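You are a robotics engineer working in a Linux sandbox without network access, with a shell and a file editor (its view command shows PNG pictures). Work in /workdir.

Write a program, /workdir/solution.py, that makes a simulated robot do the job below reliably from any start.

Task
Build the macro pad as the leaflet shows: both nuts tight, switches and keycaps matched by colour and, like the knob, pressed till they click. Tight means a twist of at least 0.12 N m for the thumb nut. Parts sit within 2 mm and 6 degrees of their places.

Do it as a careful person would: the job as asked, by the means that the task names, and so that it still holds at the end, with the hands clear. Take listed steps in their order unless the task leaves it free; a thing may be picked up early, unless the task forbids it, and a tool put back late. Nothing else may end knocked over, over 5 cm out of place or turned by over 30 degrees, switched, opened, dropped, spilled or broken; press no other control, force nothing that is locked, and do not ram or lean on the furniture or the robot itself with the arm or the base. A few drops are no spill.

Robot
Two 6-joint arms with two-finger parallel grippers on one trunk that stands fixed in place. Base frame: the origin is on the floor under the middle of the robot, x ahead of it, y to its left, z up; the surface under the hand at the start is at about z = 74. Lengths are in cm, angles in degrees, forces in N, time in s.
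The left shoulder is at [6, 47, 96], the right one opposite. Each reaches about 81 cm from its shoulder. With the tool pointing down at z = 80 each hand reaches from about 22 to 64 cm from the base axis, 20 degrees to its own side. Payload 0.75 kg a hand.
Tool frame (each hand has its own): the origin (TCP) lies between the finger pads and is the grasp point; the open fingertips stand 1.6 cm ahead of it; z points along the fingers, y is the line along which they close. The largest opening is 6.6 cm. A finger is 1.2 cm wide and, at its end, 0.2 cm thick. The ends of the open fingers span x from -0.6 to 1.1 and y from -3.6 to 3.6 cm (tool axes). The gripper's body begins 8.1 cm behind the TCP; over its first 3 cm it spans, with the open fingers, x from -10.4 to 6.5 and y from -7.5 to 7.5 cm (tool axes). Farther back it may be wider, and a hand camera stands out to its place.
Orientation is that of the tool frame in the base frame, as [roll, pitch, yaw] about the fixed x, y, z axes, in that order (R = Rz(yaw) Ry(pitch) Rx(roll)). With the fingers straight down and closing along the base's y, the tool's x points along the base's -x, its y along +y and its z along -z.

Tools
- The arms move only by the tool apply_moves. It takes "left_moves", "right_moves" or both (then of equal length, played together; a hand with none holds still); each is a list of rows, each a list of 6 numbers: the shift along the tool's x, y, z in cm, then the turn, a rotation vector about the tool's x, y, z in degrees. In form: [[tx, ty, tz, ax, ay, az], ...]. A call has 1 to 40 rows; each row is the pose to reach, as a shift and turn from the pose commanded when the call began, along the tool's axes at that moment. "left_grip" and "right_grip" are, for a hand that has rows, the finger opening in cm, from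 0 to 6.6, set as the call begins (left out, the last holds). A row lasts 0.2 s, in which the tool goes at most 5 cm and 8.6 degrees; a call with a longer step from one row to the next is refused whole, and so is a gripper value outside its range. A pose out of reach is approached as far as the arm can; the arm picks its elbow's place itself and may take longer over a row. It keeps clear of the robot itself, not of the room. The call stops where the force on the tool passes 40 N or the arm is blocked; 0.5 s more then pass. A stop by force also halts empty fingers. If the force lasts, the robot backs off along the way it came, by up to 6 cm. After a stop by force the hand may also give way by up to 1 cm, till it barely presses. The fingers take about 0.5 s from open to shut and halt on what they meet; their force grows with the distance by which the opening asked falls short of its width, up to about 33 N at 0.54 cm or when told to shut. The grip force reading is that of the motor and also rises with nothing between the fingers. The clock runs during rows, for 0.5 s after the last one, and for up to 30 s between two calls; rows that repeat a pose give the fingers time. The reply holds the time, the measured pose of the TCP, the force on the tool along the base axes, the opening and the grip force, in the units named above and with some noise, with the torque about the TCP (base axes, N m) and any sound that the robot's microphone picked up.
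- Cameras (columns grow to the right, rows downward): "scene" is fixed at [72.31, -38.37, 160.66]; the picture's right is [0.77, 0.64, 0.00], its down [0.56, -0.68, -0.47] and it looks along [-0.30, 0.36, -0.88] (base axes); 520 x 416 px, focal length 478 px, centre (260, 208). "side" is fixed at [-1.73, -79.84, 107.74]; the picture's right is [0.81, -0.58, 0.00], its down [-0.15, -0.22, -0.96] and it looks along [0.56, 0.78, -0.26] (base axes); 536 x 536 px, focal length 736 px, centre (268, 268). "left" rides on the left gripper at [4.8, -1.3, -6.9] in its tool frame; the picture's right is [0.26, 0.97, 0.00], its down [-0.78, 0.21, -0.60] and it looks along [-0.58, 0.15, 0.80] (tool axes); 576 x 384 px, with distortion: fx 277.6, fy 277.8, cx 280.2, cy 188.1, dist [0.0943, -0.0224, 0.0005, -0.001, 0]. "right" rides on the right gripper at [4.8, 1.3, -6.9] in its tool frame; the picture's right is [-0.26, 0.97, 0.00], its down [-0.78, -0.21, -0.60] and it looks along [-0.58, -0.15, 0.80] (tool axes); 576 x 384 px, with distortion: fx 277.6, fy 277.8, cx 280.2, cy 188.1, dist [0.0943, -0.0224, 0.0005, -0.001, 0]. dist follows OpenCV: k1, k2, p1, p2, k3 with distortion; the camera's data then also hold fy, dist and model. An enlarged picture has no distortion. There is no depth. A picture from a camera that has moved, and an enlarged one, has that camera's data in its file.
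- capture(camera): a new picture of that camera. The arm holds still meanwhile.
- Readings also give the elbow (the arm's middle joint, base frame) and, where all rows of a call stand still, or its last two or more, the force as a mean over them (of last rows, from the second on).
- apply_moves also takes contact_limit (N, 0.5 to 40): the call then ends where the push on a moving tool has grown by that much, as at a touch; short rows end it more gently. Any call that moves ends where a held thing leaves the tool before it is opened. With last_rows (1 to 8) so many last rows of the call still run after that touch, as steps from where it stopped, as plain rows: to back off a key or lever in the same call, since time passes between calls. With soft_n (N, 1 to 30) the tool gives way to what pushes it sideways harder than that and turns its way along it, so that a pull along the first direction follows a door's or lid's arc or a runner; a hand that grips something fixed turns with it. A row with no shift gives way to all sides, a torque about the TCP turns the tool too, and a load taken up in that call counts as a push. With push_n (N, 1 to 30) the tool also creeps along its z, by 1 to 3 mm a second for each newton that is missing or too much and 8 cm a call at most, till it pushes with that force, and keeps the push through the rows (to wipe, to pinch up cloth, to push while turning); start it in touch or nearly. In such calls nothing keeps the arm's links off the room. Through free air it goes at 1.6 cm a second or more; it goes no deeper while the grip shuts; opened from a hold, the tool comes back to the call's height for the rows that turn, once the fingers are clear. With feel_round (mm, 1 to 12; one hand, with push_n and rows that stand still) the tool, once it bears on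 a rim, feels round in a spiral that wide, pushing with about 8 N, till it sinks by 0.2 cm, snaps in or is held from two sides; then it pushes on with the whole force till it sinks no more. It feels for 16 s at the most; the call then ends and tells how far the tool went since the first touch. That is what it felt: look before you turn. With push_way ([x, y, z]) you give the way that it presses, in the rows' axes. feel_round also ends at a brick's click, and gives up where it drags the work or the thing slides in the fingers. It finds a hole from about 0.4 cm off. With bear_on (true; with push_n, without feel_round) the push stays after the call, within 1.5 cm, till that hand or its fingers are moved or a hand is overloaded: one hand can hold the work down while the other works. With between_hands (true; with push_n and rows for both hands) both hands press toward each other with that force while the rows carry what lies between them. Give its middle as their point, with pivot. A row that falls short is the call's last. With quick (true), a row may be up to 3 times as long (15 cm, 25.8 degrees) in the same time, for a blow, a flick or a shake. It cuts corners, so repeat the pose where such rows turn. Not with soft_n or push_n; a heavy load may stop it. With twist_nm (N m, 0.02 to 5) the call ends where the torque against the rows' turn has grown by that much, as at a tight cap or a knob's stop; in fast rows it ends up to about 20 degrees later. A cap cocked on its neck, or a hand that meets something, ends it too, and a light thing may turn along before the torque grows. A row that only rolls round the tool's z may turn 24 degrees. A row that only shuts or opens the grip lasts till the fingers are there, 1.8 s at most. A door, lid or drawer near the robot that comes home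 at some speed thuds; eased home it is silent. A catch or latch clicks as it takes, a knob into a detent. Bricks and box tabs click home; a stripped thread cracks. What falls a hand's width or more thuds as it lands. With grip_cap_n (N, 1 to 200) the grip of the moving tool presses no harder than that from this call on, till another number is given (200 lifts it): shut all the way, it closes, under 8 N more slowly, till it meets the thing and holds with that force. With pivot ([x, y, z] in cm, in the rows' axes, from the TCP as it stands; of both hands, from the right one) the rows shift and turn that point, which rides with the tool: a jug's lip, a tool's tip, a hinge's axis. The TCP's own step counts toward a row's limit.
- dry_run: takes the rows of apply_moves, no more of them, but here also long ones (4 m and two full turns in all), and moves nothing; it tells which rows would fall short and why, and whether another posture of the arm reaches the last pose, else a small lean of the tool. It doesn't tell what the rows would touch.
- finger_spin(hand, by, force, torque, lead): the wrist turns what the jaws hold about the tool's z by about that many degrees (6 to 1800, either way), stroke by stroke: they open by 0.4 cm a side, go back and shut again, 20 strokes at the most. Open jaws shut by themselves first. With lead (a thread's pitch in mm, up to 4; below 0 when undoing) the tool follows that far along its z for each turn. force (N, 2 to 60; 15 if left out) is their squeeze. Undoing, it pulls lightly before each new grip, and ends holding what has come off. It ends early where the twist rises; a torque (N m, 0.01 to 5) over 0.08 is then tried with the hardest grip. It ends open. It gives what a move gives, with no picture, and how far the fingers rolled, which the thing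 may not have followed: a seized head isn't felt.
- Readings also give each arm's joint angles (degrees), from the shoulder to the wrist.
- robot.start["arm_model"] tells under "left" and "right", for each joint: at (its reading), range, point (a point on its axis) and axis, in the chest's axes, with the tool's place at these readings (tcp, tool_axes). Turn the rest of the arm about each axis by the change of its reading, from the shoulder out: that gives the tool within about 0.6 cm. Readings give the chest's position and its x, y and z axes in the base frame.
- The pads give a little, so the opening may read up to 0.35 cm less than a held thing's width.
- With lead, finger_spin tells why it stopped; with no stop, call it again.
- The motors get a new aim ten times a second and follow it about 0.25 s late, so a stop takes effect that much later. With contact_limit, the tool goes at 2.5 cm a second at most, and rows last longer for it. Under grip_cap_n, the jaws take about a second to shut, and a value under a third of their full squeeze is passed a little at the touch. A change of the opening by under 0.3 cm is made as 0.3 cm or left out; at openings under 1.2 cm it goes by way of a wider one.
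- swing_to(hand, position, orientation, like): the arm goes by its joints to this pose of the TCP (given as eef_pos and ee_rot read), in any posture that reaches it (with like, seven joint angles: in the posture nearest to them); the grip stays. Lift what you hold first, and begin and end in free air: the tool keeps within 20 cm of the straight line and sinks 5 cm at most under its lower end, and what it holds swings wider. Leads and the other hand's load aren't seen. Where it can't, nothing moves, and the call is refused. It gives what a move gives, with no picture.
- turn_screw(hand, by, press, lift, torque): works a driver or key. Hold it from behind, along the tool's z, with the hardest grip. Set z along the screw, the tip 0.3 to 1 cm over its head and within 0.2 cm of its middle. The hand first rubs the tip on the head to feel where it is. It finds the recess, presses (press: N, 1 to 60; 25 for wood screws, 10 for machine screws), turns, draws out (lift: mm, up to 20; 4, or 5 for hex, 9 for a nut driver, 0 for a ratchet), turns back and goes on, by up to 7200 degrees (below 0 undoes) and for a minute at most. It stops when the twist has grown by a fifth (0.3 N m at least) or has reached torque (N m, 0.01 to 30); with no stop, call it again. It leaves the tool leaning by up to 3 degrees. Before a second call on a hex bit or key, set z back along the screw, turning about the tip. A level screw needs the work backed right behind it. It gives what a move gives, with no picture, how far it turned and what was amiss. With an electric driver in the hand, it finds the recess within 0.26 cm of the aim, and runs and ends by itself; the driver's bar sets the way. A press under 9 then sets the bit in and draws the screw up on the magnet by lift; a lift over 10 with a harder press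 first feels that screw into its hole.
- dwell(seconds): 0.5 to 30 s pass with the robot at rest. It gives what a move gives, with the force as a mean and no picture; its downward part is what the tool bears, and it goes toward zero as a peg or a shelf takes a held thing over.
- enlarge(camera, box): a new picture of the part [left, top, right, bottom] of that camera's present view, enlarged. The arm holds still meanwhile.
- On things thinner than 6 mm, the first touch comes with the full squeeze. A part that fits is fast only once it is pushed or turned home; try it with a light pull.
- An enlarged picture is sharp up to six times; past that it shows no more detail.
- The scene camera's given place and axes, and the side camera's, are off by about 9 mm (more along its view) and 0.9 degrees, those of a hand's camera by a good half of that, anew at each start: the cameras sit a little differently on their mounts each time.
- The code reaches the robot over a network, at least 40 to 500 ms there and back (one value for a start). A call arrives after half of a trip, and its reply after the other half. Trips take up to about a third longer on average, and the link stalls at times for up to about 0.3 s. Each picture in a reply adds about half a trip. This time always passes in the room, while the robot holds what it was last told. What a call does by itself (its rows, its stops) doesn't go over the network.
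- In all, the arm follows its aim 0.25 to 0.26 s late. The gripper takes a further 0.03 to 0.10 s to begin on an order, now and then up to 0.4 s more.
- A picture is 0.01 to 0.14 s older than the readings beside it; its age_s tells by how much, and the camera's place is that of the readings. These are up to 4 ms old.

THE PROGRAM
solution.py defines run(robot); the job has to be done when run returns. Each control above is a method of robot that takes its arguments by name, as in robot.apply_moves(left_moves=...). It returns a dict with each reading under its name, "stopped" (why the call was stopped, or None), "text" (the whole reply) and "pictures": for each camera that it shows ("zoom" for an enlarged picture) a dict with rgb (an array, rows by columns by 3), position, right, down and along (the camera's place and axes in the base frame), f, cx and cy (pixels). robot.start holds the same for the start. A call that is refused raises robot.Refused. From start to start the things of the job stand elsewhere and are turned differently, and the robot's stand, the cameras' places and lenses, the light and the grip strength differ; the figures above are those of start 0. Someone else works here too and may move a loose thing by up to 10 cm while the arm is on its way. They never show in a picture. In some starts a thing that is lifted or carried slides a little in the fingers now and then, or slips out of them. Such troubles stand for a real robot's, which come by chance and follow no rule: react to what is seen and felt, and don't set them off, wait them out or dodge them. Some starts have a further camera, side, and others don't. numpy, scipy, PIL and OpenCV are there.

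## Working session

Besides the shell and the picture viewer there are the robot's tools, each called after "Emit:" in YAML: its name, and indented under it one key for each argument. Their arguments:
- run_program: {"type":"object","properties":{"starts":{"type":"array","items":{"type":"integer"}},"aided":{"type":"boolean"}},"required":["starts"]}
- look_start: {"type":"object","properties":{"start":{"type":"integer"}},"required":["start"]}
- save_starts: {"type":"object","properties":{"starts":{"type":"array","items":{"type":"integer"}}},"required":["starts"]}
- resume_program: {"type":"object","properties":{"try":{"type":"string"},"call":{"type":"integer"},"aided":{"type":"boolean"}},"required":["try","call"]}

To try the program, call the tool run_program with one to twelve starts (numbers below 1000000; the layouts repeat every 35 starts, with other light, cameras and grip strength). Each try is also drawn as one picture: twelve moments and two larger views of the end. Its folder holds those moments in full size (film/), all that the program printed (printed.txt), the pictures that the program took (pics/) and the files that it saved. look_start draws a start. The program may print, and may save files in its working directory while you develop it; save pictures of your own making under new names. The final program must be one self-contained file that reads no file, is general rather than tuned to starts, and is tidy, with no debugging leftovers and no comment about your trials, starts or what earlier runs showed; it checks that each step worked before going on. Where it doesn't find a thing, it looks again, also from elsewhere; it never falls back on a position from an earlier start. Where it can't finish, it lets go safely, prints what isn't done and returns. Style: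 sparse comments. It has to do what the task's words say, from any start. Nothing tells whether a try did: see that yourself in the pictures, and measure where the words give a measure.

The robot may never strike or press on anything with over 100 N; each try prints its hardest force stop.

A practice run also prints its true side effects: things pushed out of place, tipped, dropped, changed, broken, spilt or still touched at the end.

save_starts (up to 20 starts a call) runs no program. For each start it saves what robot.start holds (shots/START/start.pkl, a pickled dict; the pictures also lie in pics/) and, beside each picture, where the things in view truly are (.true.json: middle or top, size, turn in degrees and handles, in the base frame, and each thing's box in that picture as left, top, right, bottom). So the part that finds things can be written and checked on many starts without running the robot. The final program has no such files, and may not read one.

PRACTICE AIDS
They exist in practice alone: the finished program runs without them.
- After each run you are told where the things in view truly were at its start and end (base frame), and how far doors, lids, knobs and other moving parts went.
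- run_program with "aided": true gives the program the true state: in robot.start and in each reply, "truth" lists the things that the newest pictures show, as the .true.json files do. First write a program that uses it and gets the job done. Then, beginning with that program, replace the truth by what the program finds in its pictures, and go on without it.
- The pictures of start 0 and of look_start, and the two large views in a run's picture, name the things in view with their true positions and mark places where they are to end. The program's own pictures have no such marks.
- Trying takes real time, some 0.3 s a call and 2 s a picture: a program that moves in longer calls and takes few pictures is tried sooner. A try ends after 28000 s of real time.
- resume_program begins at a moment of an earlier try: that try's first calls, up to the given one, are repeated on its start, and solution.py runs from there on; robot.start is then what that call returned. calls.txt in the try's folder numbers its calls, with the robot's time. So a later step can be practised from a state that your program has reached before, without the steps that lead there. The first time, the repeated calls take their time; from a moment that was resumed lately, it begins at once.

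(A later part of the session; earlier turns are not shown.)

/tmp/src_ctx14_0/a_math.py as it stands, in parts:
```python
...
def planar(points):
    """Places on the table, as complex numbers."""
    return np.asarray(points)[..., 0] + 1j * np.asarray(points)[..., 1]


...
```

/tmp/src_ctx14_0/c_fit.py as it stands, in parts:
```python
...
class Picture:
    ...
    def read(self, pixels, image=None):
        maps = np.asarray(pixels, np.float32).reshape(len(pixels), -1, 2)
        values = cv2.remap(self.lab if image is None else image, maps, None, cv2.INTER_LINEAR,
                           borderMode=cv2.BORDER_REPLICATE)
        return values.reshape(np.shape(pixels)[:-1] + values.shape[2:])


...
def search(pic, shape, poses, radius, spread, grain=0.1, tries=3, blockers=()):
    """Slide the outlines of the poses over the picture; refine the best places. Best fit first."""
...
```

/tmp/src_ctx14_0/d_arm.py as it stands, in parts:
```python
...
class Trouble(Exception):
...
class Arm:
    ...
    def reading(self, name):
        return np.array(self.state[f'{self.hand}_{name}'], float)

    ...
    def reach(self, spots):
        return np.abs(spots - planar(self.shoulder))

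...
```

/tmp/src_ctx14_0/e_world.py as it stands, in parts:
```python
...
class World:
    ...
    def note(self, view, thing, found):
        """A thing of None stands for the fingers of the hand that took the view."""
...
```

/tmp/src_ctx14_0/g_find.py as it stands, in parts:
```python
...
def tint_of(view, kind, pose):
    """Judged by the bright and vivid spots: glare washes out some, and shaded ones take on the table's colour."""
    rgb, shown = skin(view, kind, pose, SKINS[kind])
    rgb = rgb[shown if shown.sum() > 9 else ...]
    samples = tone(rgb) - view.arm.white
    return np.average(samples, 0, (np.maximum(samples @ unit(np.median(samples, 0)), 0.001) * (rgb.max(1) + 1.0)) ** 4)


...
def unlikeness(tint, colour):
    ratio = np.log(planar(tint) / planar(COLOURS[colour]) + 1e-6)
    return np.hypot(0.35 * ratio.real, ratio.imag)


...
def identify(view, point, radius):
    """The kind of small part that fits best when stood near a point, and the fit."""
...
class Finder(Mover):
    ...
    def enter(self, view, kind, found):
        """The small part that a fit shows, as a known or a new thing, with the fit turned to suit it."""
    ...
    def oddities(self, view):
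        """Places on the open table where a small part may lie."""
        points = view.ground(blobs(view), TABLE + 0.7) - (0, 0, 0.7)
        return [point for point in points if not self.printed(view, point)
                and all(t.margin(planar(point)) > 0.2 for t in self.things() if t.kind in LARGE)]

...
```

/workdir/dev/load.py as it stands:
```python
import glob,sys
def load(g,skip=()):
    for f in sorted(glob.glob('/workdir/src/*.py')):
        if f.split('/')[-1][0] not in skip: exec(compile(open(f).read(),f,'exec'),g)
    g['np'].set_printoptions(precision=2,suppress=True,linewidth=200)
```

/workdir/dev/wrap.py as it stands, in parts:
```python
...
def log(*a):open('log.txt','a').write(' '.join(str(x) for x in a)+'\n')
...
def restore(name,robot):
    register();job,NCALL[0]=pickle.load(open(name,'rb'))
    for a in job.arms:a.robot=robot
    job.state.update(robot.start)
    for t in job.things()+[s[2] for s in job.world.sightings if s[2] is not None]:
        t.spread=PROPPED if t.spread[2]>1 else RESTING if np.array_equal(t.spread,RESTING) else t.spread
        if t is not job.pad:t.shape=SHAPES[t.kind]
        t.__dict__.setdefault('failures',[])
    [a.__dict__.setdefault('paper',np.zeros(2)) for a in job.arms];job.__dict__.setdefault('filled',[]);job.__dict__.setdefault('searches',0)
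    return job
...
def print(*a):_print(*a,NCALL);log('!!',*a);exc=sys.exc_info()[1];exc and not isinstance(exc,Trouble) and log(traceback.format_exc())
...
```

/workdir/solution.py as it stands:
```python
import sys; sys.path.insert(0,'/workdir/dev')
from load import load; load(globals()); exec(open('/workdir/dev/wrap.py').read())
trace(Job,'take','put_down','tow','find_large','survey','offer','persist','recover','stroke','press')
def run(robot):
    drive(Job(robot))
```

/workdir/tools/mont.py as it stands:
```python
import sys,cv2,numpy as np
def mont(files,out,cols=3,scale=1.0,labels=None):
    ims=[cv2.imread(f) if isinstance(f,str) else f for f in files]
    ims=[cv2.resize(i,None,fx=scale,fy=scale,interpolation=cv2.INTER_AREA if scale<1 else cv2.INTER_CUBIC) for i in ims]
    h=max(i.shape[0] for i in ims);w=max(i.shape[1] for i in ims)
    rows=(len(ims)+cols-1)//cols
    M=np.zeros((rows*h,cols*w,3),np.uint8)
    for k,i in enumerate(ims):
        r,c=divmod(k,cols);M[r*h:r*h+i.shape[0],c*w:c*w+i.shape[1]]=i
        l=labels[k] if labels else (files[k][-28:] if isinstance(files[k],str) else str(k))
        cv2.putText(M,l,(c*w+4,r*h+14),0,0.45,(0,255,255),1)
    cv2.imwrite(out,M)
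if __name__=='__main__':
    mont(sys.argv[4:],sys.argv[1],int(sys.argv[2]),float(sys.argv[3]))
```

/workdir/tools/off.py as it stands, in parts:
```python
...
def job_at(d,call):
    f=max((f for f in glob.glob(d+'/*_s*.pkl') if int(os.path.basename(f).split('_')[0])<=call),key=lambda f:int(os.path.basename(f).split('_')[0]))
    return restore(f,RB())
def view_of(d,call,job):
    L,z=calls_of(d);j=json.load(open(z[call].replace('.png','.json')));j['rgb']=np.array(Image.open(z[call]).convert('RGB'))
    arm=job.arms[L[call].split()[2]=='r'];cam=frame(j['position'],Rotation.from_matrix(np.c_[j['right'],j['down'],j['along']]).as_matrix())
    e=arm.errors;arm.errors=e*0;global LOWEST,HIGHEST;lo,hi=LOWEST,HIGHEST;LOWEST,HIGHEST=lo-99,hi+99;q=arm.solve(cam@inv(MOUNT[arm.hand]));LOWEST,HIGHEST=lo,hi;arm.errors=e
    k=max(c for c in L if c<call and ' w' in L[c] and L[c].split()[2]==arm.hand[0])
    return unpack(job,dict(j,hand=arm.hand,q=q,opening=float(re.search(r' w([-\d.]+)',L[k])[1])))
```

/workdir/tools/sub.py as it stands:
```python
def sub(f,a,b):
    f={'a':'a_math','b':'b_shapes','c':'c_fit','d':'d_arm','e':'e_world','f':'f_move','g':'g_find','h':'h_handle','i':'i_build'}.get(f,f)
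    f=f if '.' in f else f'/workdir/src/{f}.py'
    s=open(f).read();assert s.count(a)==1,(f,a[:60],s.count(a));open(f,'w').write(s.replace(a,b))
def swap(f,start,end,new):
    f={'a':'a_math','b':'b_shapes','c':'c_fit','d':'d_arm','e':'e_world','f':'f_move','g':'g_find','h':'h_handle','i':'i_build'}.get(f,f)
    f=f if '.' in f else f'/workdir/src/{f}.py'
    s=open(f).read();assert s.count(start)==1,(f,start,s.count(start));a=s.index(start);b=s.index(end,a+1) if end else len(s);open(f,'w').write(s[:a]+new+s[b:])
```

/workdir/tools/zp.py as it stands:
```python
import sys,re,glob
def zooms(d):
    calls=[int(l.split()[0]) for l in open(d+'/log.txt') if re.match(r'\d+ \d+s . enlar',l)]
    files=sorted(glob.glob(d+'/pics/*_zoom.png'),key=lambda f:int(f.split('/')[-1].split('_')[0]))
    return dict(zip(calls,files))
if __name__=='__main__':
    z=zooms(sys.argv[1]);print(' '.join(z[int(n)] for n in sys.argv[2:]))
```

```bash
cd /workdir; cat > /tmp/e14.py <<'E'
from sub import sub
sub('g', """                kind, found = identify(view, point, 0.6)
                if found.score > (0.5 if kind == 'knob' else 0.58):
                    self.world.note(view, *self.enter(view, kind, found))
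""", """                kind, found = identify(view, point, 0.6)
                doubt = 0.03 * min(sum(abs(spot - planar(point)) < 1.5 for spot in self.blanks), 4)
                if found.score > (0.5 if kind == 'knob' else 0.58) + doubt and coloured(view, kind, found.pose):
                    self.world.note(view, *self.enter(view, kind, found))
""")
sub('g', """def agreement(view, kind, pose):""", '''def coloured(view, kind, pose):
    """Tells a switch or a cap from a square of the mat's grid."""
    return kind in ROUND or min(unlikeness(tint_of(view, kind, pose), colour) for colour in COLOURS) < 0.55


def agreement(view, kind, pose):''')
sub('f', "self.loose, self.hints, self.filled = [], [], []", "self.loose, self.hints, self.blanks, self.filled = [], [], [], []")
sub('h', """        self.hints.append(thing.spot)

    def confirm_large""", """        self.hints.append(thing.spot)
        self.blanks.append(thing.spot)

    def confirm_large""")
sub('j_build', """        twists = [0.0, 0.0]
        if arm.reading('width') > 1 and (reply['stopped'] or height < 0.1 and arm.reading('ft_torque')[2] > 0.11):
""", """        if arm.reading('width') < 1:
            raise Trouble('the fingers slip off the nut')
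        twists = [0.0, 0.0]
        if reply['stopped'] or height < 0.1 and arm.reading('ft_torque')[2] > 0.11:
""")
E
PYTHONPATH=tools python /tmp/e14.py; diff -r /tmp/src_ctx14_0 src; sed -i "s/job.__dict__.setdefault('filled',\[\])/job.__dict__.setdefault('filled',[]);job.__dict__.setdefault('blanks',[])/" dev/wrap.py; grep -c blanks dev/wrap.py
cat > /tmp/t14.py <<'E'
exec(open('/workdir/tools/off.py').read())
d='runs/060_start243';job=job_at(d,196)
for c in (196,198,202,204):
    v=view_of(d,c,job)
    for p in job.oddities(v):
        k,f=identify(v,p,0.6)
        if f.score>0.5:print(c,k,round(f.score,2),p[:2].round(1),coloured(v,k,f.pose),tint_of(v,k,f.pose).round(2))
E
python /tmp/t14.py
```

```text
diff -r /tmp/src_ctx14_0/f_move.py src/f_move.py
38c38
<         self.loose, self.hints, self.filled = [], [], []
---
>         self.loose, self.hints, self.blanks, self.filled = [], [], [], []
diff -r /tmp/src_ctx14_0/g_find.py src/g_find.py
63a64,68
> def coloured(view, kind, pose):
>     """Tells a switch or a cap from a square of the mat's grid."""
>     return kind in ROUND or min(unlikeness(tint_of(view, kind, pose), colour) for colour in COLOURS) < 0.55
> 
> 
307c312,313
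<                 if found.score > (0.5 if kind == 'knob' else 0.58):
---
>                 doubt = 0.03 * min(sum(abs(spot - planar(point)) < 1.5 for spot in self.blanks), 4)
>                 if found.score > (0.5 if kind == 'knob' else 0.58) + doubt and coloured(view, kind, found.pose):
diff -r /tmp/src_ctx14_0/h_handle.py src/h_handle.py
229a230
>         self.blanks.append(thing.spot)
diff -r /tmp/src_ctx14_0/j_build.py src/j_build.py
139a140,141
>         if arm.reading('width') < 1:
>             raise Trouble('the fingers slip off the nut')
141c143
<         if arm.reading('width') > 1 and (reply['stopped'] or height < 0.1 and arm.reading('ft_torque')[2] > 0.11):
---
>         if reply['stopped'] or height < 0.1 and arm.reading('ft_torque')[2] > 0.11:
1
196 nut 0.8 [35.8  6.6] True [ 0.28 -0.49]
196 switch 0.77 [35.8 10.4] True [ 0.12 -0.75]
196 switch 0.68 [38.9  1.6] True [-0.48 -0.43]
196 cap 0.84 [42.1  2.5] True [0.29 0.56]
198 nut 0.74 [46.1 14.9] True [ 0.21 -0.54]
202 nut 0.81 [35.8  6.5] True [ 0.28 -0.48]
202 switch 0.78 [35.8 10.4] True [ 0.12 -0.74]
202 switch 0.67 [39.   1.7] True [-0.47 -0.43]
202 cap 0.84 [42.1  2.5] True [0.29 0.56]
204 nut 0.76 [46.1 14.8] True [ 0.21 -0.54]
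```

```bash
cd /workdir; grep -n "^things" runs/060_start243/log.txt | cut -c1-900; grep -n "blue cap" runs/060_start243/log.txt | sed -n '1,3p;28,40p'; cat > /tmp/e14b.py <<'E'
from sub import sub
sub('h', """        seen, found = self.enter(view, kind, found) if found.score > (0.43 if kind == thing.kind else 0.55) else (None, None)
        if seen is not thing:
""", """        real = found.score > (0.43 if kind == thing.kind else 0.55) and coloured(view, kind, found.pose)
        seen, found = self.enter(view, kind, found) if real else (None, None)
        if seen is not thing:
""")
E
PYTHONPATH=tools python /tmp/e14b.py
cat > /tmp/t15.py <<'E'
exec(open('/workdir/tools/off.py').read())
import re
rows=[]
for f in glob.glob('runs/0[56]*_start*/log.txt'):
    for l in open(f):
        m=re.match(r'\s+identify (cap|switch) ([\d.]+) \d+ \[.*?\] \[\s*(\S+)\s+(\S+)\s*\]',l)
        if m:
            t=np.array([float(m[3]),float(m[4])]);rows.append((min(unlikeness(t,c) for c in COLOURS),float(m[2]),m[1],t,f.split('/')[1]))
print(len(rows))
for r in sorted(rows,key=lambda r:-r[0]):
    if r[0]>0.33 and r[1]>0.43:print(round(r[0],2),*r[1:])
E
python /tmp/t15.py
```

```text
205:things plate [45.3 31.1] -123 0.00 | board [39.3 41.3] 149 0.00 | knob [ 52.6 -15.6] 0 0.67 | purple cap [43.3 10.5] 17 0.79 | nut [46.2 14.8] 1 0.80 | yellow switch [35.9 10.3] 5 0.78 | red switch [31.6  3.8] 76 0.73 | purple switch [40.5 -3.1] -14 0.78 | green switch [39.1  1.5] 61 0.71 | orange switch [44.8 -3.2] 76 0.76 | yellow cap [ 49.9 -10.9] 50 0.85 | green cap [49.6 -6. ] 84 0.82 | nut [46.1  3.3] 2 0.86 | orange cap [48.9 -2. ] 11 0.82 | pink cap [54.7 -2.5] 27 0.84 | blue cap [ 56.7 -10.7] 66 0.82 | pink switch [ 42.  -10.7] 12 0.77 | blue switch [ 30.5 -15.4] 30 0.76 | red cap [ 46.1 -28.6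] 22 0.79 | case [55.6 11.2] 78 0.00 leaflet 62.75
205:things plate [45.3 31.1] -123 0.00 | board [39.3 41.3] 149 0.00 | knob [ 52.6 -15.6] 0 0.67 | purple cap [43.3 10.5] 17 0.79 | nut [46.2 14.8] 1 0.80 | yellow switch [35.9 10.3] 5 0.78 | red switch [31.6  3.8] 76 0.73 | purple switch [40.5 -3.1] -14 0.78 | green switch [39.1  1.5] 61 0.71 | orange switch [44.8 -3.2] 76 0.76 | yellow cap [ 49.9 -10.9] 50 0.85 | green cap [49.6 -6. ] 84 0.82 | nut [46.1  3.3] 2 0.86 | orange cap [48.9 -2. ] 11 0.82 | pink cap [54.7 -2.5] 27 0.84 | blue cap [ 56.7 -10.7] 66 0.82 | pink switch [ 42.  -10.7] 12 0.77 | blue switch [ 30.5 -15.4] 30 0.76 | red cap [ 46.1 -28.6] 22 0.79 | case [55.6 11.2] 78 0.00 leaflet 62.75
307:>> take blue cap way(left a270 l0 sl0 p1 o3.1 c0.5 [42. 20.]) [257]
311:      stray blue cap 0.1 [43.5  10.47 74.73] tilt 164 
2007:>> persist the blue cap  cap blue  [1971]
2008:>> take blue cap way(right a0 l15 sl15 p0 o3.1 c1.5 [36.  6.]) [1971]
2013:      stray blue cap 0.86 [ 56.66 -10.69  74.58] tilt 0 
2043:>> take blue cap way(left a270 l0 sl0 p1 o3.1 c0.3 None) [2000]
2048:      stray blue cap 0.83 [36.17  6.23 74.6 ] tilt 1 
1109
0.99 0.44 cap [-0.08  0.  ] 056_start230
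0.7 0.53 cap [-0.1   0.04] 050_start215
0.68 0.48 cap [-0.11  0.04] 060_start243
0.68 0.47 cap [-0.11  0.04] 060_start243
0.68 0.44 cap [-0.11  0.04] 060_start243
0.68 0.48 cap [-0.11  0.04] 060_start243
0.68 0.49 cap [-0.11  0.04] 060_start243
0.68 0.47 cap [-0.11  0.04] 060_start243
0.67 0.46 cap [-0.12  0.04] 060_start243
0.64 0.49 cap [-0.11  0.05] 060_start243
0.64 0.45 cap [-0.11  0.05] 060_start243
0.64 0.45 cap [-0.11  0.05] 060_start243
0.64 0.44 cap [-0.11  0.05] 060_start243
0.64 0.45 cap [-0.11  0.05] 060_start243
0.64 0.44 cap [-0.11  0.05] 060_start243
0.6 0.45 cap [-0.12  0.06] 060_start247
0.59 0.51 cap [ 0.16 -0.11] 053_start226
0.57 0.44 cap [-0.12  0.07] 053_start221
0.5 0.6 cap [ 0.17 -0.14] 053_start226
0.5 0.46 cap [ 0.21 -0.15] 050_start208
0.49 0.46 cap [ 0.13 -0.14] 053_start228
0.41 0.54 cap [ 0.18 -0.18] 053_start225
0.36 0.79 switch [-0.25  0.37] 056_start234
```

```bash
cd /workdir; cat > /tmp/e14c.py <<'E'
from sub import sub
sub('g', """                doubt = 0.03 * min(sum(abs(spot - planar(point)) < 1.5 for spot in self.blanks), 4)
                if found.score > (0.5 if kind == 'knob' else 0.58) + doubt and coloured""", """                if found.score > (0.5 if kind == 'knob' else 0.58) and coloured""")
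sub('f', "self.loose, self.hints, self.blanks, self.filled = [], [], [], []", "self.loose, self.hints, self.filled = [], [], []")
sub('h', """        self.blanks.append(thing.spot)
""", "")
E
PYTHONPATH=tools python /tmp/e14c.py; diff -r /tmp/src_ctx14_0 src; cat tools/build.py; python tools/build.py; wc -l solution.py; sed -n 1,30p solution.py; cat src/b_shapes.py src/c_fit.py
```

```text
diff -r /tmp/src_ctx14_0/g_find.py src/g_find.py
63a64,68
> def coloured(view, kind, pose):
>     """Tells a switch or a cap from a square of the mat's grid."""
>     return kind in ROUND or min(unlikeness(tint_of(view, kind, pose), colour) for colour in COLOURS) < 0.55
> 
> 
307c312
<                 if found.score > (0.5 if kind == 'knob' else 0.58):
---
>                 if found.score > (0.5 if kind == 'knob' else 0.58) and coloured(view, kind, found.pose):
diff -r /tmp/src_ctx14_0/h_handle.py src/h_handle.py
253c253,254
<         seen, found = self.enter(view, kind, found) if found.score > (0.43 if kind == thing.kind else 0.55) else (None, None)
---
>         real = found.score > (0.43 if kind == thing.kind else 0.55) and coloured(view, kind, found.pose)
>         seen, found = self.enter(view, kind, found) if real else (None, None)
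diff -r /tmp/src_ctx14_0/j_build.py src/j_build.py
139a140,141
>         if arm.reading('width') < 1:
>             raise Trouble('the fingers slip off the nut')
141c143
<         if arm.reading('width') > 1 and (reply['stopped'] or height < 0.1 and arm.reading('ft_torque')[2] > 0.11):
---
>         if reply['stopped'] or height < 0.1 and arm.reading('ft_torque')[2] > 0.11:
import glob,re
s='\n\n\n'.join(open(f).read().strip('\n') for f in sorted(glob.glob('/workdir/src/*.py')))+'\n'
assert 'log(' not in s.replace('np.log(','') and 'NCALL' not in s
compile(s,'solution.py','exec');open('/workdir/solution.py','w').write(s);print(len(s.splitlines()),'lines; longest',max(map(len,s.splitlines())))
2125 lines; longest 134
2125 solution.py
import copy
import functools
import itertools

import cv2
import numpy as np
from scipy.ndimage import distance_transform_edt, map_coordinates, maximum_filter, minimum_filter
from scipy.spatial import ConvexHull
from scipy.spatial.transform import Rotation

TABLE = 74.0
UP = np.array([0.0, 0.0, 1.0])


# ---------------------------------------------------------------- geometry

def turn(vector):
    return cv2.Rodrigues(np.radians(np.asarray(vector, float)))[0]


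def turn_of(R):
    return np.degrees(Rotation.from_matrix(R[:3, :3]).as_rotvec())


def frame(p=(0, 0, 0), R=None):
    M = np.eye(4)
    M[:3, 3] = p
    if R is not None:
        M[:3, :3] = R[:3, :3]
    return M
# ---------------------------------------------------------------- shapes of the parts

class Shape:
    """Edges with the normals of their two faces, and convex solids that hide what is behind."""

    def __init__(self):
        self.edges, self.solids, self.arrays = [], [], None
        self.points = np.zeros((0, 3))

    def table(self):
        if self.arrays is None:
            self.arrays = [np.array(column) for column in zip(*self.edges)]
        return self.arrays

    def line(self, a, b, n1=UP, n2=UP, sharp=True):
        self.edges.append((np.array(a, float), np.array(b, float), n1, n2, sharp))

    def paint(self, ring, normal=UP):
        for a, b in zip(ring, np.roll(ring, -1, 0)):
            self.line(a, b, normal, normal)
        return self

    def solid(self, *rings):
        planes = ConvexHull(np.vstack(rings)).equations
        self.solids.append(np.unique(planes.round(5), axis=0))
        self.points = np.vstack([self.points, *rings])
        return self

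    def body(self, *rings, convex=True, foot=True):
        """A body through rings that run anticlockwise, from the bottom up."""
        sides = [unit(np.cross(np.roll(lo + hi, -1, 0) - lo - hi, hi - lo)) for lo, hi in zip(rings, rings[1:])]
        faces = [np.tile(-UP, (len(rings[0]), 1)), *sides, np.tile(UP, (len(rings[0]), 1))]
        for k, ring in enumerate(rings):
            for i, (a, b) in enumerate(zip(ring, np.roll(ring, -1, 0))):
                if k or foot:
                    self.line(a, b, faces[k][i], faces[k + 1][i], faces[k][i] @ faces[k + 1][i] < 0.95)
                if k < len(sides):
                    self.line(a, rings[k + 1][i], sides[k][i - 1], sides[k][i], sides[k][i - 1] @ sides[k][i] < 0.8)
        return self.solid(*rings) if convex else self

    def joined(self, other, pose, own=True, new=True):
        """Both shapes as one, with the edges of this one, of the new one, or both."""
        shape, R = Shape(), pose[:3, :3]
        edges = [(apply(pose, a), apply(pose, b), R @ n1, R @ n2, sharp) for a, b, n1, n2, sharp in other.edges]
        shape.edges = self.edges * own + edges * new
        shape.solids = self.solids + [planes @ inv(pose) for planes in other.solids]
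        shape.points = np.vstack([self.points, apply(pose, other.points)])
        return shape

    def distance(self, points):
        return np.min([(points @ planes[:, :3].T + planes[:, 3]).max(-1) for planes in self.solids], 0)


def polygon(corners, z):
    return np.array([(x, y, z) for x, y in corners], float)


def oblong(x0, x1, y0, y1, z):
    return polygon([(x0, y0), (x1, y0), (x1, y1), (x0, y1)], z)


def square(half, z, at=(0, 0), cut=0.0):
    h, c = half, half - cut
    corners = [(-c, -h), (c, -h), (h, -c), (h, c), (c, h), (-c, h), (-h, c), (-h, -c)]
    return polygon(corners if cut else corners[::2], z) + (*at, 0)


def circle(radius, z, at=(0, 0), sides=24):
    angles = np.linspace(0, 2 * np.pi, sides, endpoint=False)
    return polygon(zip(at[0] + radius * np.cos(angles), at[1] + radius * np.sin(angles)), z)


SEATS = {'red': (-3.9, 1.6), 'orange': (-1.3, 1.6), 'yellow': (1.3, 1.6), 'green': (-3.9, -1.6),
         'blue': (-1.3, -1.6), 'purple': (1.3, -1.6), 'pink': (3.9, -1.6)}
ENCODER, STUDS = (3.9, 1.6), ((-6.4, 0.0), (6.4, 0.0))
FLOOR, RIM, DECK, STUD_TOP = 1.2, 1.8, 2.3, 3.3
PAD_X, TIP_Z = 0.36, 1.665


def case_shape():
    long, wide, x, y, notch, usb = 7.8, 3.3, 5.36, 2.66, 1.51, (-4.07, -2.95)
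    shape = Shape().body(oblong(-long, long, -wide, wide, 0.2), oblong(-long, long, -wide, wide, 0.79))
    shape.solid(oblong(-long, long, -wide, wide, 0.2), oblong(-long, long, -wide, wide, FLOOR))
    for wall in ([(-long, -wide), (-notch, -wide), (-notch, -y), (-x, -y), (-x, y), (usb[0], y), (usb[0], wide), (-long, wide)],
                 [(usb[1], y), (-notch, y), (-notch, wide), (usb[1], wide)],
                 [(long, wide), (notch, wide), (notch, y), (x, y), (x, -y), (notch, -y), (notch, -wide), (long, -wide)]):
        shape.body(polygon(wall, FLOOR), polygon(wall, RIM), convex=False)
    for block in ((-long, -x, -wide, wide), (x, long, -wide, wide), (-long, -notch, -wide, -y), (notch, long, -wide, -y),
                  (notch, long, y, wide), (usb[1], -notch, y, wide), (-long, usb[0], y, wide)):
        shape.solid(oblong(*block, 0.2), oblong(*block, RIM))
    for x0, x1, side in ((-notch, notch, wide), (-notch, notch, -wide), (*usb, wide)):
        shape.line((x0, side, FLOOR), (x1, side, FLOOR))
    for at in STUDS:
        shape.body(circle(0.25, RIM, at, 12), circle(0.25, 3.18, at, 12), circle(0.15, STUD_TOP, at, 12))
    return shape


def encoder_shape():
    shape = Shape().body(square(0.66, 0.5, ENCODER), square(0.66, 1.17, ENCODER))
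    return shape.body(circle(0.3, 1.17, ENCODER, 16), circle(0.3, 2.45, ENCODER, 16), circle(0.22, 2.57, ENCODER, 16))


def board_shape():
    shape = encoder_shape().body(oblong(-5.3, 5.3, -2.6, 2.6, 0.03), oblong(-5.3, 5.3, -2.6, 2.6, 0.5))
    for x, y in SEATS.values():
        for dx, dy in ((0.4, 0), (0, 0.4), (-0.4, 0), (0, -0.4)):
            shape.paint(circle(0.135, 0.5, (x + dx, y + dy), 8))
    return shape.body(oblong(-3.94, -3.12, 2.6, 3.06, 0.06), oblong(-3.94, -3.12, 2.6, 3.06, 0.28))


def plate_shape():
    shape = Shape().body(oblong(-7.4, 7.4, -2.9, 2.9, 0.015), oblong(-7.4, 7.4, -2.9, 2.9, 0.5))
    for at in SEATS.values():
        shape.paint(square(1.09, 0.5, at))
    for at in STUDS:
        shape.paint(circle(0.288, 0.5, at, 12))
    return shape.paint(square(0.82, 0.5, ENCODER))


def hollows_shape():
    """The edges that show inside the plate's holes."""
    shape = Shape()
    for at, half in [(at, 0.72) for at in SEATS.values()] + [(ENCODER, 0.82)]:
        top, foot = square(half, DECK, at), square(half, RIM, at)
        shape.paint(top).paint(foot).paint(square(half, RIM - 0.1, at))
        for a, b in zip(top, foot):
            shape.line(a, b)
    return shape


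def stem_shape():
    a, t = 0.2, 0.065
    cross = [(a, -t), (a, t), (t, t), (t, a), (-t, a), (-t, t), (-a, t), (-a, -t), (-t, -t), (-t, -a), (t, -a), (t, -t)]
    shape = Shape().body(polygon(cross, 1.15), polygon(cross, 1.5), convex=False, foot=False)
    shape.solid(oblong(-a, a, -t, t, 1.15), oblong(-a, a, -t, t, 1.5)).solid(oblong(-t, t, -a, a, 1.15), oblong(-t, t, -a, a, 1.5))
    return shape.paint(square(0.341, 1.155))


def switch_shape():
    shape = stem_shape().body(square(0.6, 0, cut=0.045), square(0.7, 0.11, cut=0.055), square(0.7, 0.485, cut=0.055))
    shape.body(square(0.78, 0.485), square(0.78, 0.595))
    return shape.body(square(0.757, 0.595, cut=0.085), square(0.757, 0.85, cut=0.085), square(0.59, 1.15, cut=0.085))


def cap_shape():
    shape = Shape().body(square(0.9, 0.02, cut=0.077), square(0.9, 0.47, cut=0.077), square(0.707, 1.15, cut=0.072))
    return shape.paint(square(0.765, 0.02, cut=0.07), -UP).paint(square(0.4, 0.04, cut=0.08), -UP)


def nut_shape():
    shape = Shape().body(circle(0.89, 0.05), circle(0.89, 0.925), circle(0.844, 1.0))
    return shape.paint(circle(0.289, 1.0, sides=12)).paint(circle(0.37, 0.05, sides=12), -UP)


def knob_shape():
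    shape = Shape().body(circle(0.95, 0.05), circle(0.95, 1.38)).paint(circle(0.33, 0.01, sides=12), -UP)
    return shape.body(circle(0.92, 1.38), circle(0.92, 1.58), circle(0.84, 1.66), foot=False)


def knurled(shape, radius, top):
    lines = Shape()
    for a, b in zip(circle(radius, 0.15, sides=10), circle(radius, top, sides=10)):
        lines.line(a, b, unit(a * (1, 1, 0)), unit(a * (1, 1, 0)))
    return shape.joined(lines, np.eye(4))


def finger_shape(opening, extra=0.0):
    shape, grow = Shape(), np.array([-extra, extra])
    for side in (1, -1):
        root, tip = (sorted(side * (opening / 2 + grow + y)) for y in ((0.551, 2.781), (-0.004, 0.175)))
        shape.body(oblong(*grow + (-2.158, 1.997), *root, -4.1), oblong(*grow + (-0.132, 0.862), *tip, TIP_Z + extra))
    shape.edges = [(*edge[:4], False) for edge in shape.edges if max(edge[0][2], edge[1][2]) > 0]
    return shape


SHAPES = {'case': case_shape(), 'board': board_shape(), 'plate': plate_shape(), 'switch': switch_shape(),
          'cap': cap_shape(), 'nut': nut_shape(), 'knob': knob_shape(), 'stem': stem_shape(),
          'tray': Shape().solid(oblong(-6.5, 6.5, -12.2, 12.2, 0), oblong(-6.5, 6.5, -12.2, 12.2, 1.3))}
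KNURLED = {'nut': knurled(SHAPES['nut'], 0.89, 0.85), 'knob': knurled(SHAPES['knob'], 0.95, 1.3)}
BENEATH = hollows_shape().joined(SHAPES['case'], np.eye(4)).joined(encoder_shape(), frame(FLOOR * UP))


# ---------------------------------------------------------------- fitting shapes to pictures

class Picture:
    def __init__(self, data):
        self.rgb = np.ascontiguousarray(data['rgb'])
        self.f, self.c = data['f'], np.array([data['cx'], data['cy']]) - 0.5
        self.size = np.array(self.rgb.shape[1::-1])
        gain = np.clip(150 / (np.percentile(self.rgb[::4, ::4].max(2), 80) + 1), 1, 3)
        smooth = cv2.GaussianBlur(np.minimum(self.rgb * np.float32(gain / 255), 1), (0, 0), 0.7)
        self.lab = cv2.cvtColor(smooth, cv2.COLOR_RGB2Lab)
        self.blockers, self.known, self.maps = [], [], {}

    def project(self, points):
        return self.f * points[..., :2] / np.maximum(points[..., 2:], 0.1) + self.c

    def ray(self, pixel):
        pixel = np.asarray(pixel, float)
        return np.concatenate([(pixel - self.c) / self.f, np.ones(pixel.shape[:-1] + (1,))], -1)

    def inside(self, pixels, margin=0):
        return np.all((pixels >= margin) & (pixels <= self.size - 1 - margin), -1)

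    def read(self, pixels, image=None):
        maps = np.asarray(pixels, np.float32).reshape(len(pixels), -1, 2)
        values = cv2.remap(self.lab if image is None else image, maps, None, cv2.INTER_LINEAR,
                           borderMode=cv2.BORDER_REPLICATE)
        return values.reshape(np.shape(pixels)[:-1] + values.shape[2:])


def hidden(points, blockers, slack=0.03):
    """Which points (camera frame) lie behind one of the (shape, pose) pairs."""
    out = np.zeros(len(points), bool)
    for shape, pose in blockers:
        back = inv(pose)
        eye, rays = back[:3, 3], points @ back[:3, :3].T
        for planes in shape.solids:
            room = -(planes[:, :3] @ eye + planes[:, 3] + slack)
            rate = rays @ planes[:, :3].T
            hit = room / np.where(np.abs(rate) < 1e-9, 1e-9, rate)
            enter = np.where(rate < 0, hit, 0).max(1)
            leave = np.where(rate >= 0, hit, 1).min(1)
            out |= enter < np.minimum(leave, 1)
    return out


def outline(pic, shape, pose, spacing=5.0, blockers=()):
    """Sample points on the edges that the picture should show, with their edge's number."""
    a, b, n1, n2, sharp = shape.table()
    eye = inv(pose)[:3, 3]
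    sight = unit(eye - (a + b) / 2)
    f1, f2 = (n1 * sight).sum(1), (n2 * sight).sum(1)
    shown = np.flatnonzero((np.maximum(f1, f2) > np.where(sharp, 0.08, 0)) & (sharp | (f1 * f2 <= 0)))
    length = np.linalg.norm(pic.project(apply(pose, a[shown])) - pic.project(apply(pose, b[shown])), axis=1)
    total = np.cumsum(np.minimum(length, 3000))
    marks = np.arange(spacing / 2, total[-1] if len(total) else 0, spacing)
    slot = np.searchsorted(total, marks)
    edge = shown[slot]
    share = (total[slot] - marks) / np.minimum(length, 3000)[slot]
    points = a[edge] + (b - a)[edge] * share[:, None]
    seen = apply(pose, points)
    keep = pic.inside(pic.project(seen), 3) & (seen[:, 2] > 1)
    keep[keep] = ~hidden(seen[keep], [(shape, pose), *pic.blockers, *blockers])
    return points[keep], unit(b - a)[edge[keep]], edge[keep]


def across(pic, pose, points, tangents):
    pixels = pic.project(apply(pose, points))
    along = unit(pic.project(apply(pose, points + 0.01 * tangents)) - pixels)
    return pixels, along, np.c_[-along[:, 1], along[:, 0]]


def find_edges(pic, pixels, along, normal, reach, count=3):
    """The strongest colour steps across each sample: their offsets and strengths."""
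    stride = max(1.0, reach / 14)
    offsets = np.arange(-np.ceil(reach / stride) - 2, np.ceil(reach / stride) + 3) * stride
    grid = (pixels[:, None, None] + offsets[None, :, None, None] * normal[:, None, None]
            + np.array([-2.0, 0, 2.0])[None, None, :, None] * along[:, None, None])
    profile = pic.read(grid).mean(2) * (0.8, 1, 1)
    slope = np.linalg.norm(profile[:, 2:] - profile[:, :-2], axis=2)
    left, mid, right = slope[:, :-2], slope[:, 1:-1], slope[:, 2:]
    peak = np.where((mid >= left) & (mid > right), mid, 0)
    fine = offsets[2:-2] + stride * np.clip(0.5 * (left - right) / np.minimum(left + right - 2 * mid, -1e-6), -0.5, 0.5)
    best = np.argsort(-peak, 1)[:, :count]
    return np.take_along_axis(fine, best, 1), np.take_along_axis(peak, best, 1)


class Fit:
    def __init__(self, pose, info=None, score=0.0, count=0):
        self.pose, self.info, self.score, self.count = pose, info, score, count

    def turned(self, angle):
        both = np.kron(np.eye(2), turn((0, 0, angle)))
        return Fit(self.pose @ flat(0, 0, 0, angle), both.T @ self.info @ both, self.score, self.count)


def fit(pic, shape, pose, spread, reach=0.3, blockers=(), prior=None, spacing=5.0):
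    """Refine a pose (camera frame). Spread: how far it may lie from the prior, in its own axes."""
    prior = pose if prior is None else prior
    stiff = np.diag(1 / np.asarray(spread, float) ** 2)
    scale = pic.f / norm(pose[:3, 3])
    last = max(2.5, 0.035 * scale)
    span = max(reach * scale, last)
    for span in np.geomspace(span, last, 2 + int(np.log(span / last) / 0.45)):
        points, tangents, _ = outline(pic, shape, pose, spacing, blockers)
        if len(points) < 12:
            return Fit(pose)
        pixels, along, normal = across(pic, pose, points, tangents)
        offset, strength = find_edges(pic, pixels, along, normal, span)
        trust = strength ** 2 / (strength ** 2 + 9.0) * (strength / (strength.max(1, keepdims=True) + 1e-6)) ** 0.5
        target = (pixels * normal).sum(1)[:, None] + offset
        for width in np.array([0.6, 0.45, 0.35, 0.3]) * span:
            seen = apply(pose, points)
            miss = target - (pic.project(seen) * normal).sum(1)[:, None]
            weight = trust * np.exp(-0.5 * (miss / width) ** 2)
            weight = weight / (weight.sum(1, keepdims=True) + 0.15)
            pull = pic.f / seen[:, 2:] * np.c_[normal, -(normal * seen[:, :2]).sum(1) / seen[:, 2]] @ pose[:3, :3]
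            J = np.c_[pull, np.radians(np.cross(points, pull))]
            noise = (2.0 * width) ** 2 * max(1.0, len(points) / 150)
            info = (J * weight.sum(1)[:, None]).T @ J / noise
            push = J.T @ (weight * miss).sum(1) / noise + stiff @ gap(pose, prior)
            pose = pose @ step(np.linalg.solve(info + stiff, push))
    match = (trust * np.exp(-0.5 * (miss / (0.5 * last)) ** 2)).max(1)
    return Fit(pose, info, float(match.mean()), len(points))


def cells(pic, shape, pose, shrink, spacing, blockers=()):
    """Direction, row and column of an outline's samples in the edge maps."""
    pixels, _, normal = across(pic, pose, *outline(pic, shape, pose, spacing * shrink, blockers)[:2])
    u, v = np.round((pixels + 0.5) / shrink - 0.5).astype(int).T
    return np.round(np.arctan2(normal[:, 1], normal[:, 0]) * 8 / np.pi).astype(int) % 8, v, u


def known_edges(pic, shrink):
    known = np.zeros((8, *(pic.size[::-1] // shrink).astype(int) + 2), bool)
    for shape, pose in pic.known:
        known[cells(pic, shape, pose, shrink, 0.8)] = True
    return maximum_filter(known, 3, mode='wrap')


def edge_maps(pic, shrink):
    """Edge strength across each of eight directions, saturated and widened; edges of known things are left out."""
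    small = cv2.resize(pic.lab, None, fx=1 / shrink, fy=1 / shrink, interpolation=cv2.INTER_AREA) * np.float32((0.8, 1, 1))
    gx, gy = (cv2.Sobel(small, cv2.CV_32F, *d, scale=0.25) for d in ((1, 0), (0, 1)))
    xx, xy, yy = (gx * gx).sum(2), (gx * gy).sum(2), (gy * gy).sum(2)
    maps = []
    for angle in np.arange(8) * np.pi / 8:
        power = xx * np.cos(angle) ** 2 + xy * np.sin(2 * angle) + yy * np.sin(angle) ** 2
        share = (power / (xx + yy + 1e-6)) ** 3
        maps.append(cv2.GaussianBlur((share * power / (power + 30)).astype(np.float32), (0, 0), 0.8))
    return np.array(maps) * (1 - np.float32(0.75) * known_edges(pic, shrink)[:, :len(small), :small.shape[1]])


def search(pic, shape, poses, radius, spread, grain=0.1, tries=3, blockers=()):
    """Slide the outlines of the poses over the picture; refine the best places. Best fit first."""
    scale = pic.f / norm(poses[0][:3, 3])
    shrink = max(1.0, round(2 * grain * scale) / 2)
    n = int(np.ceil(radius * scale / shrink))
    if shrink not in pic.maps:
        pic.maps[shrink] = edge_maps(pic, shrink)
    maps = np.pad(pic.maps[shrink], ((0, 0), (n + 1, n + 1), (n + 1, n + 1)))
    windows = np.lib.stride_tricks.sliding_window_view(maps, (2 * n + 1, 2 * n + 1), (1, 2))
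    peaks = []
    for pose in poses:
        way, v, u = cells(pic, shape, pose, shrink, 2.5, blockers)
        if len(way) < 12:
            continue
        score = windows[way, v + 1, u + 1].mean(0)
        rows, columns = np.nonzero(score >= cv2.dilate(score, np.ones((5, 5))))
        for k in np.argsort(-score[rows, columns])[:tries]:
            sight = pic.ray(pic.project(pose[:3, 3]) + shrink * (np.array([columns[k], rows[k]]) - n))
            peaks.append((score[rows[k], columns[k]], len(way), frame(unit(sight) * norm(pose[:3, 3]), pose)))
    usual = np.median([peak[1] for peak in peaks] or [1])
    peaks.sort(key=lambda peak: -peak[0] * min(1, peak[1] / usual))
    fits = [fit(pic, shape, pose, spread, 2.5 * grain, blockers) for _, _, pose in peaks[:tries]]
    return sorted(fits, key=lambda f: -f.score) or [Fit(poses[0])]
```

```bash
cd /workdir; cat > /tmp/e14d.py <<'E'
from sub import sub
sub('j_build', """print(f'{name}: {str(trouble).splitlines()[0][:90]}')""", """print(f'{name}: {str(trouble)[:90]}')""")
sub('a', "import copy\n", '''"""Builds the macro pad. The left hand fits the parts; the right one brings those beyond its reach.

Parts are found by fitting their shapes to the hand cameras' pictures, which also calibrates the arms.
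"""
import copy
''')
E
PYTHONPATH=tools python /tmp/e14d.py; python tools/build.py; python - <<'E'
import ast,re
s=open('/workdir/solution.py').read();t=ast.parse(s)
defs=[n.name for n in ast.walk(t) if isinstance(n,(ast.FunctionDef,ast.ClassDef))]
glob=[x.id for n in t.body if isinstance(n,ast.Assign) for tg in n.targets for x in ast.walk(tg) if isinstance(x,ast.Name)]
imps=[a.asname or a.name for n in t.body if isinstance(n,(ast.Import,ast.ImportFrom)) for a in n.names]
print('unused',[d for d in defs+glob+imps if len(re.findall(r'\b'+d+r'\b',s))<2])
print([l for l in s.splitlines() if re.search(r'open\(|pickle|truth|print\(',l)])
print([l.strip() for l in s.splitlines() if '#' in l])
E
ls runs/060_start241 runs/060_start241/film | head -40; python -c "
from PIL import Image
import glob
for f in sorted(glob.glob('/workdir/runs/060_start241/film*.png')+glob.glob('/workdir/runs/060_start241/film/11*')):print(f,Image.open(f).size)"
```

```text
2129 lines; longest 134
unused ['__str__']
["                print(f'{name}: {str(trouble)[:90]}')", "                print(f'withdrawing: {trouble}')", "    print('Not done: ' + ', '.join(step[0] for step in steps) if steps else 'The macro pad is built.')"]
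['# ---------------------------------------------------------------- geometry', '# ---------------------------------------------------------------- shapes of the parts', '# ---------------------------------------------------------------- fitting shapes to pictures', '# ---------------------------------------------------------------- the arms', '# ---------------------------------------------------------------- where things are, and how the arms err', '# ---------------------------------------------------------------- moving about', "# Balls (centre, radius) that the controller keeps clear of the robot's stand.", '# ---------------------------------------------------------------- finding the parts', '# ---------------------------------------------------------------- taking and putting down', "# Height of the fingertips over a part's foot, and the opening that the jaws read on it.", "# Webs between the plate's holes, and the board's encoder: where the fingertips go, their angle, and the width.", '# A grazing look tells the distance worse than the one from above did.', '# The part will hide most of the case, so look now, in the posture of the fitting.', '# ---------------------------------------------------------------- bringing the case within reach', '# ---------------------------------------------------------------- building the pad', "# Height of a part's foot when home; above that: where it first meets the pad, counts as entered, and comes to rest.", '# The fingertips meet the plate before a switch is fully in.']
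runs/060_start241:
1032_s17.pkl
1099_s18.pkl
1147_s19.pkl
160_s2.pkl
200_s3.pkl
299_s4.pkl
396_s5.pkl
439_s6.pkl
500_s7.pkl
541_s8.pkl
599_s9.pkl
646_s10.pkl
711_s11.pkl
776_s12.pkl
77_s1.pkl
824_s13.pkl
892_s14.pkl
935_s15.pkl
985_s16.pkl
calls.txt
film
film.png
log.txt
ov
pics
printed.txt
solution.py

runs/060_start241/film:
00_0s.png
01_47s.png
02_113s.png
03_188s.png
04_296s.png
05_470s.png
06_735s.png
07_907s.png
08_1120s.png
09_1380s.png
/workdir/runs/060_start241/film.png (1280, 1000)
/workdir/runs/060_start241/film/11_2117s.png (640, 400)
```

```bash
cd /workdir; cp solution.py dev/solution_061.py
```

```text
(no output)
```

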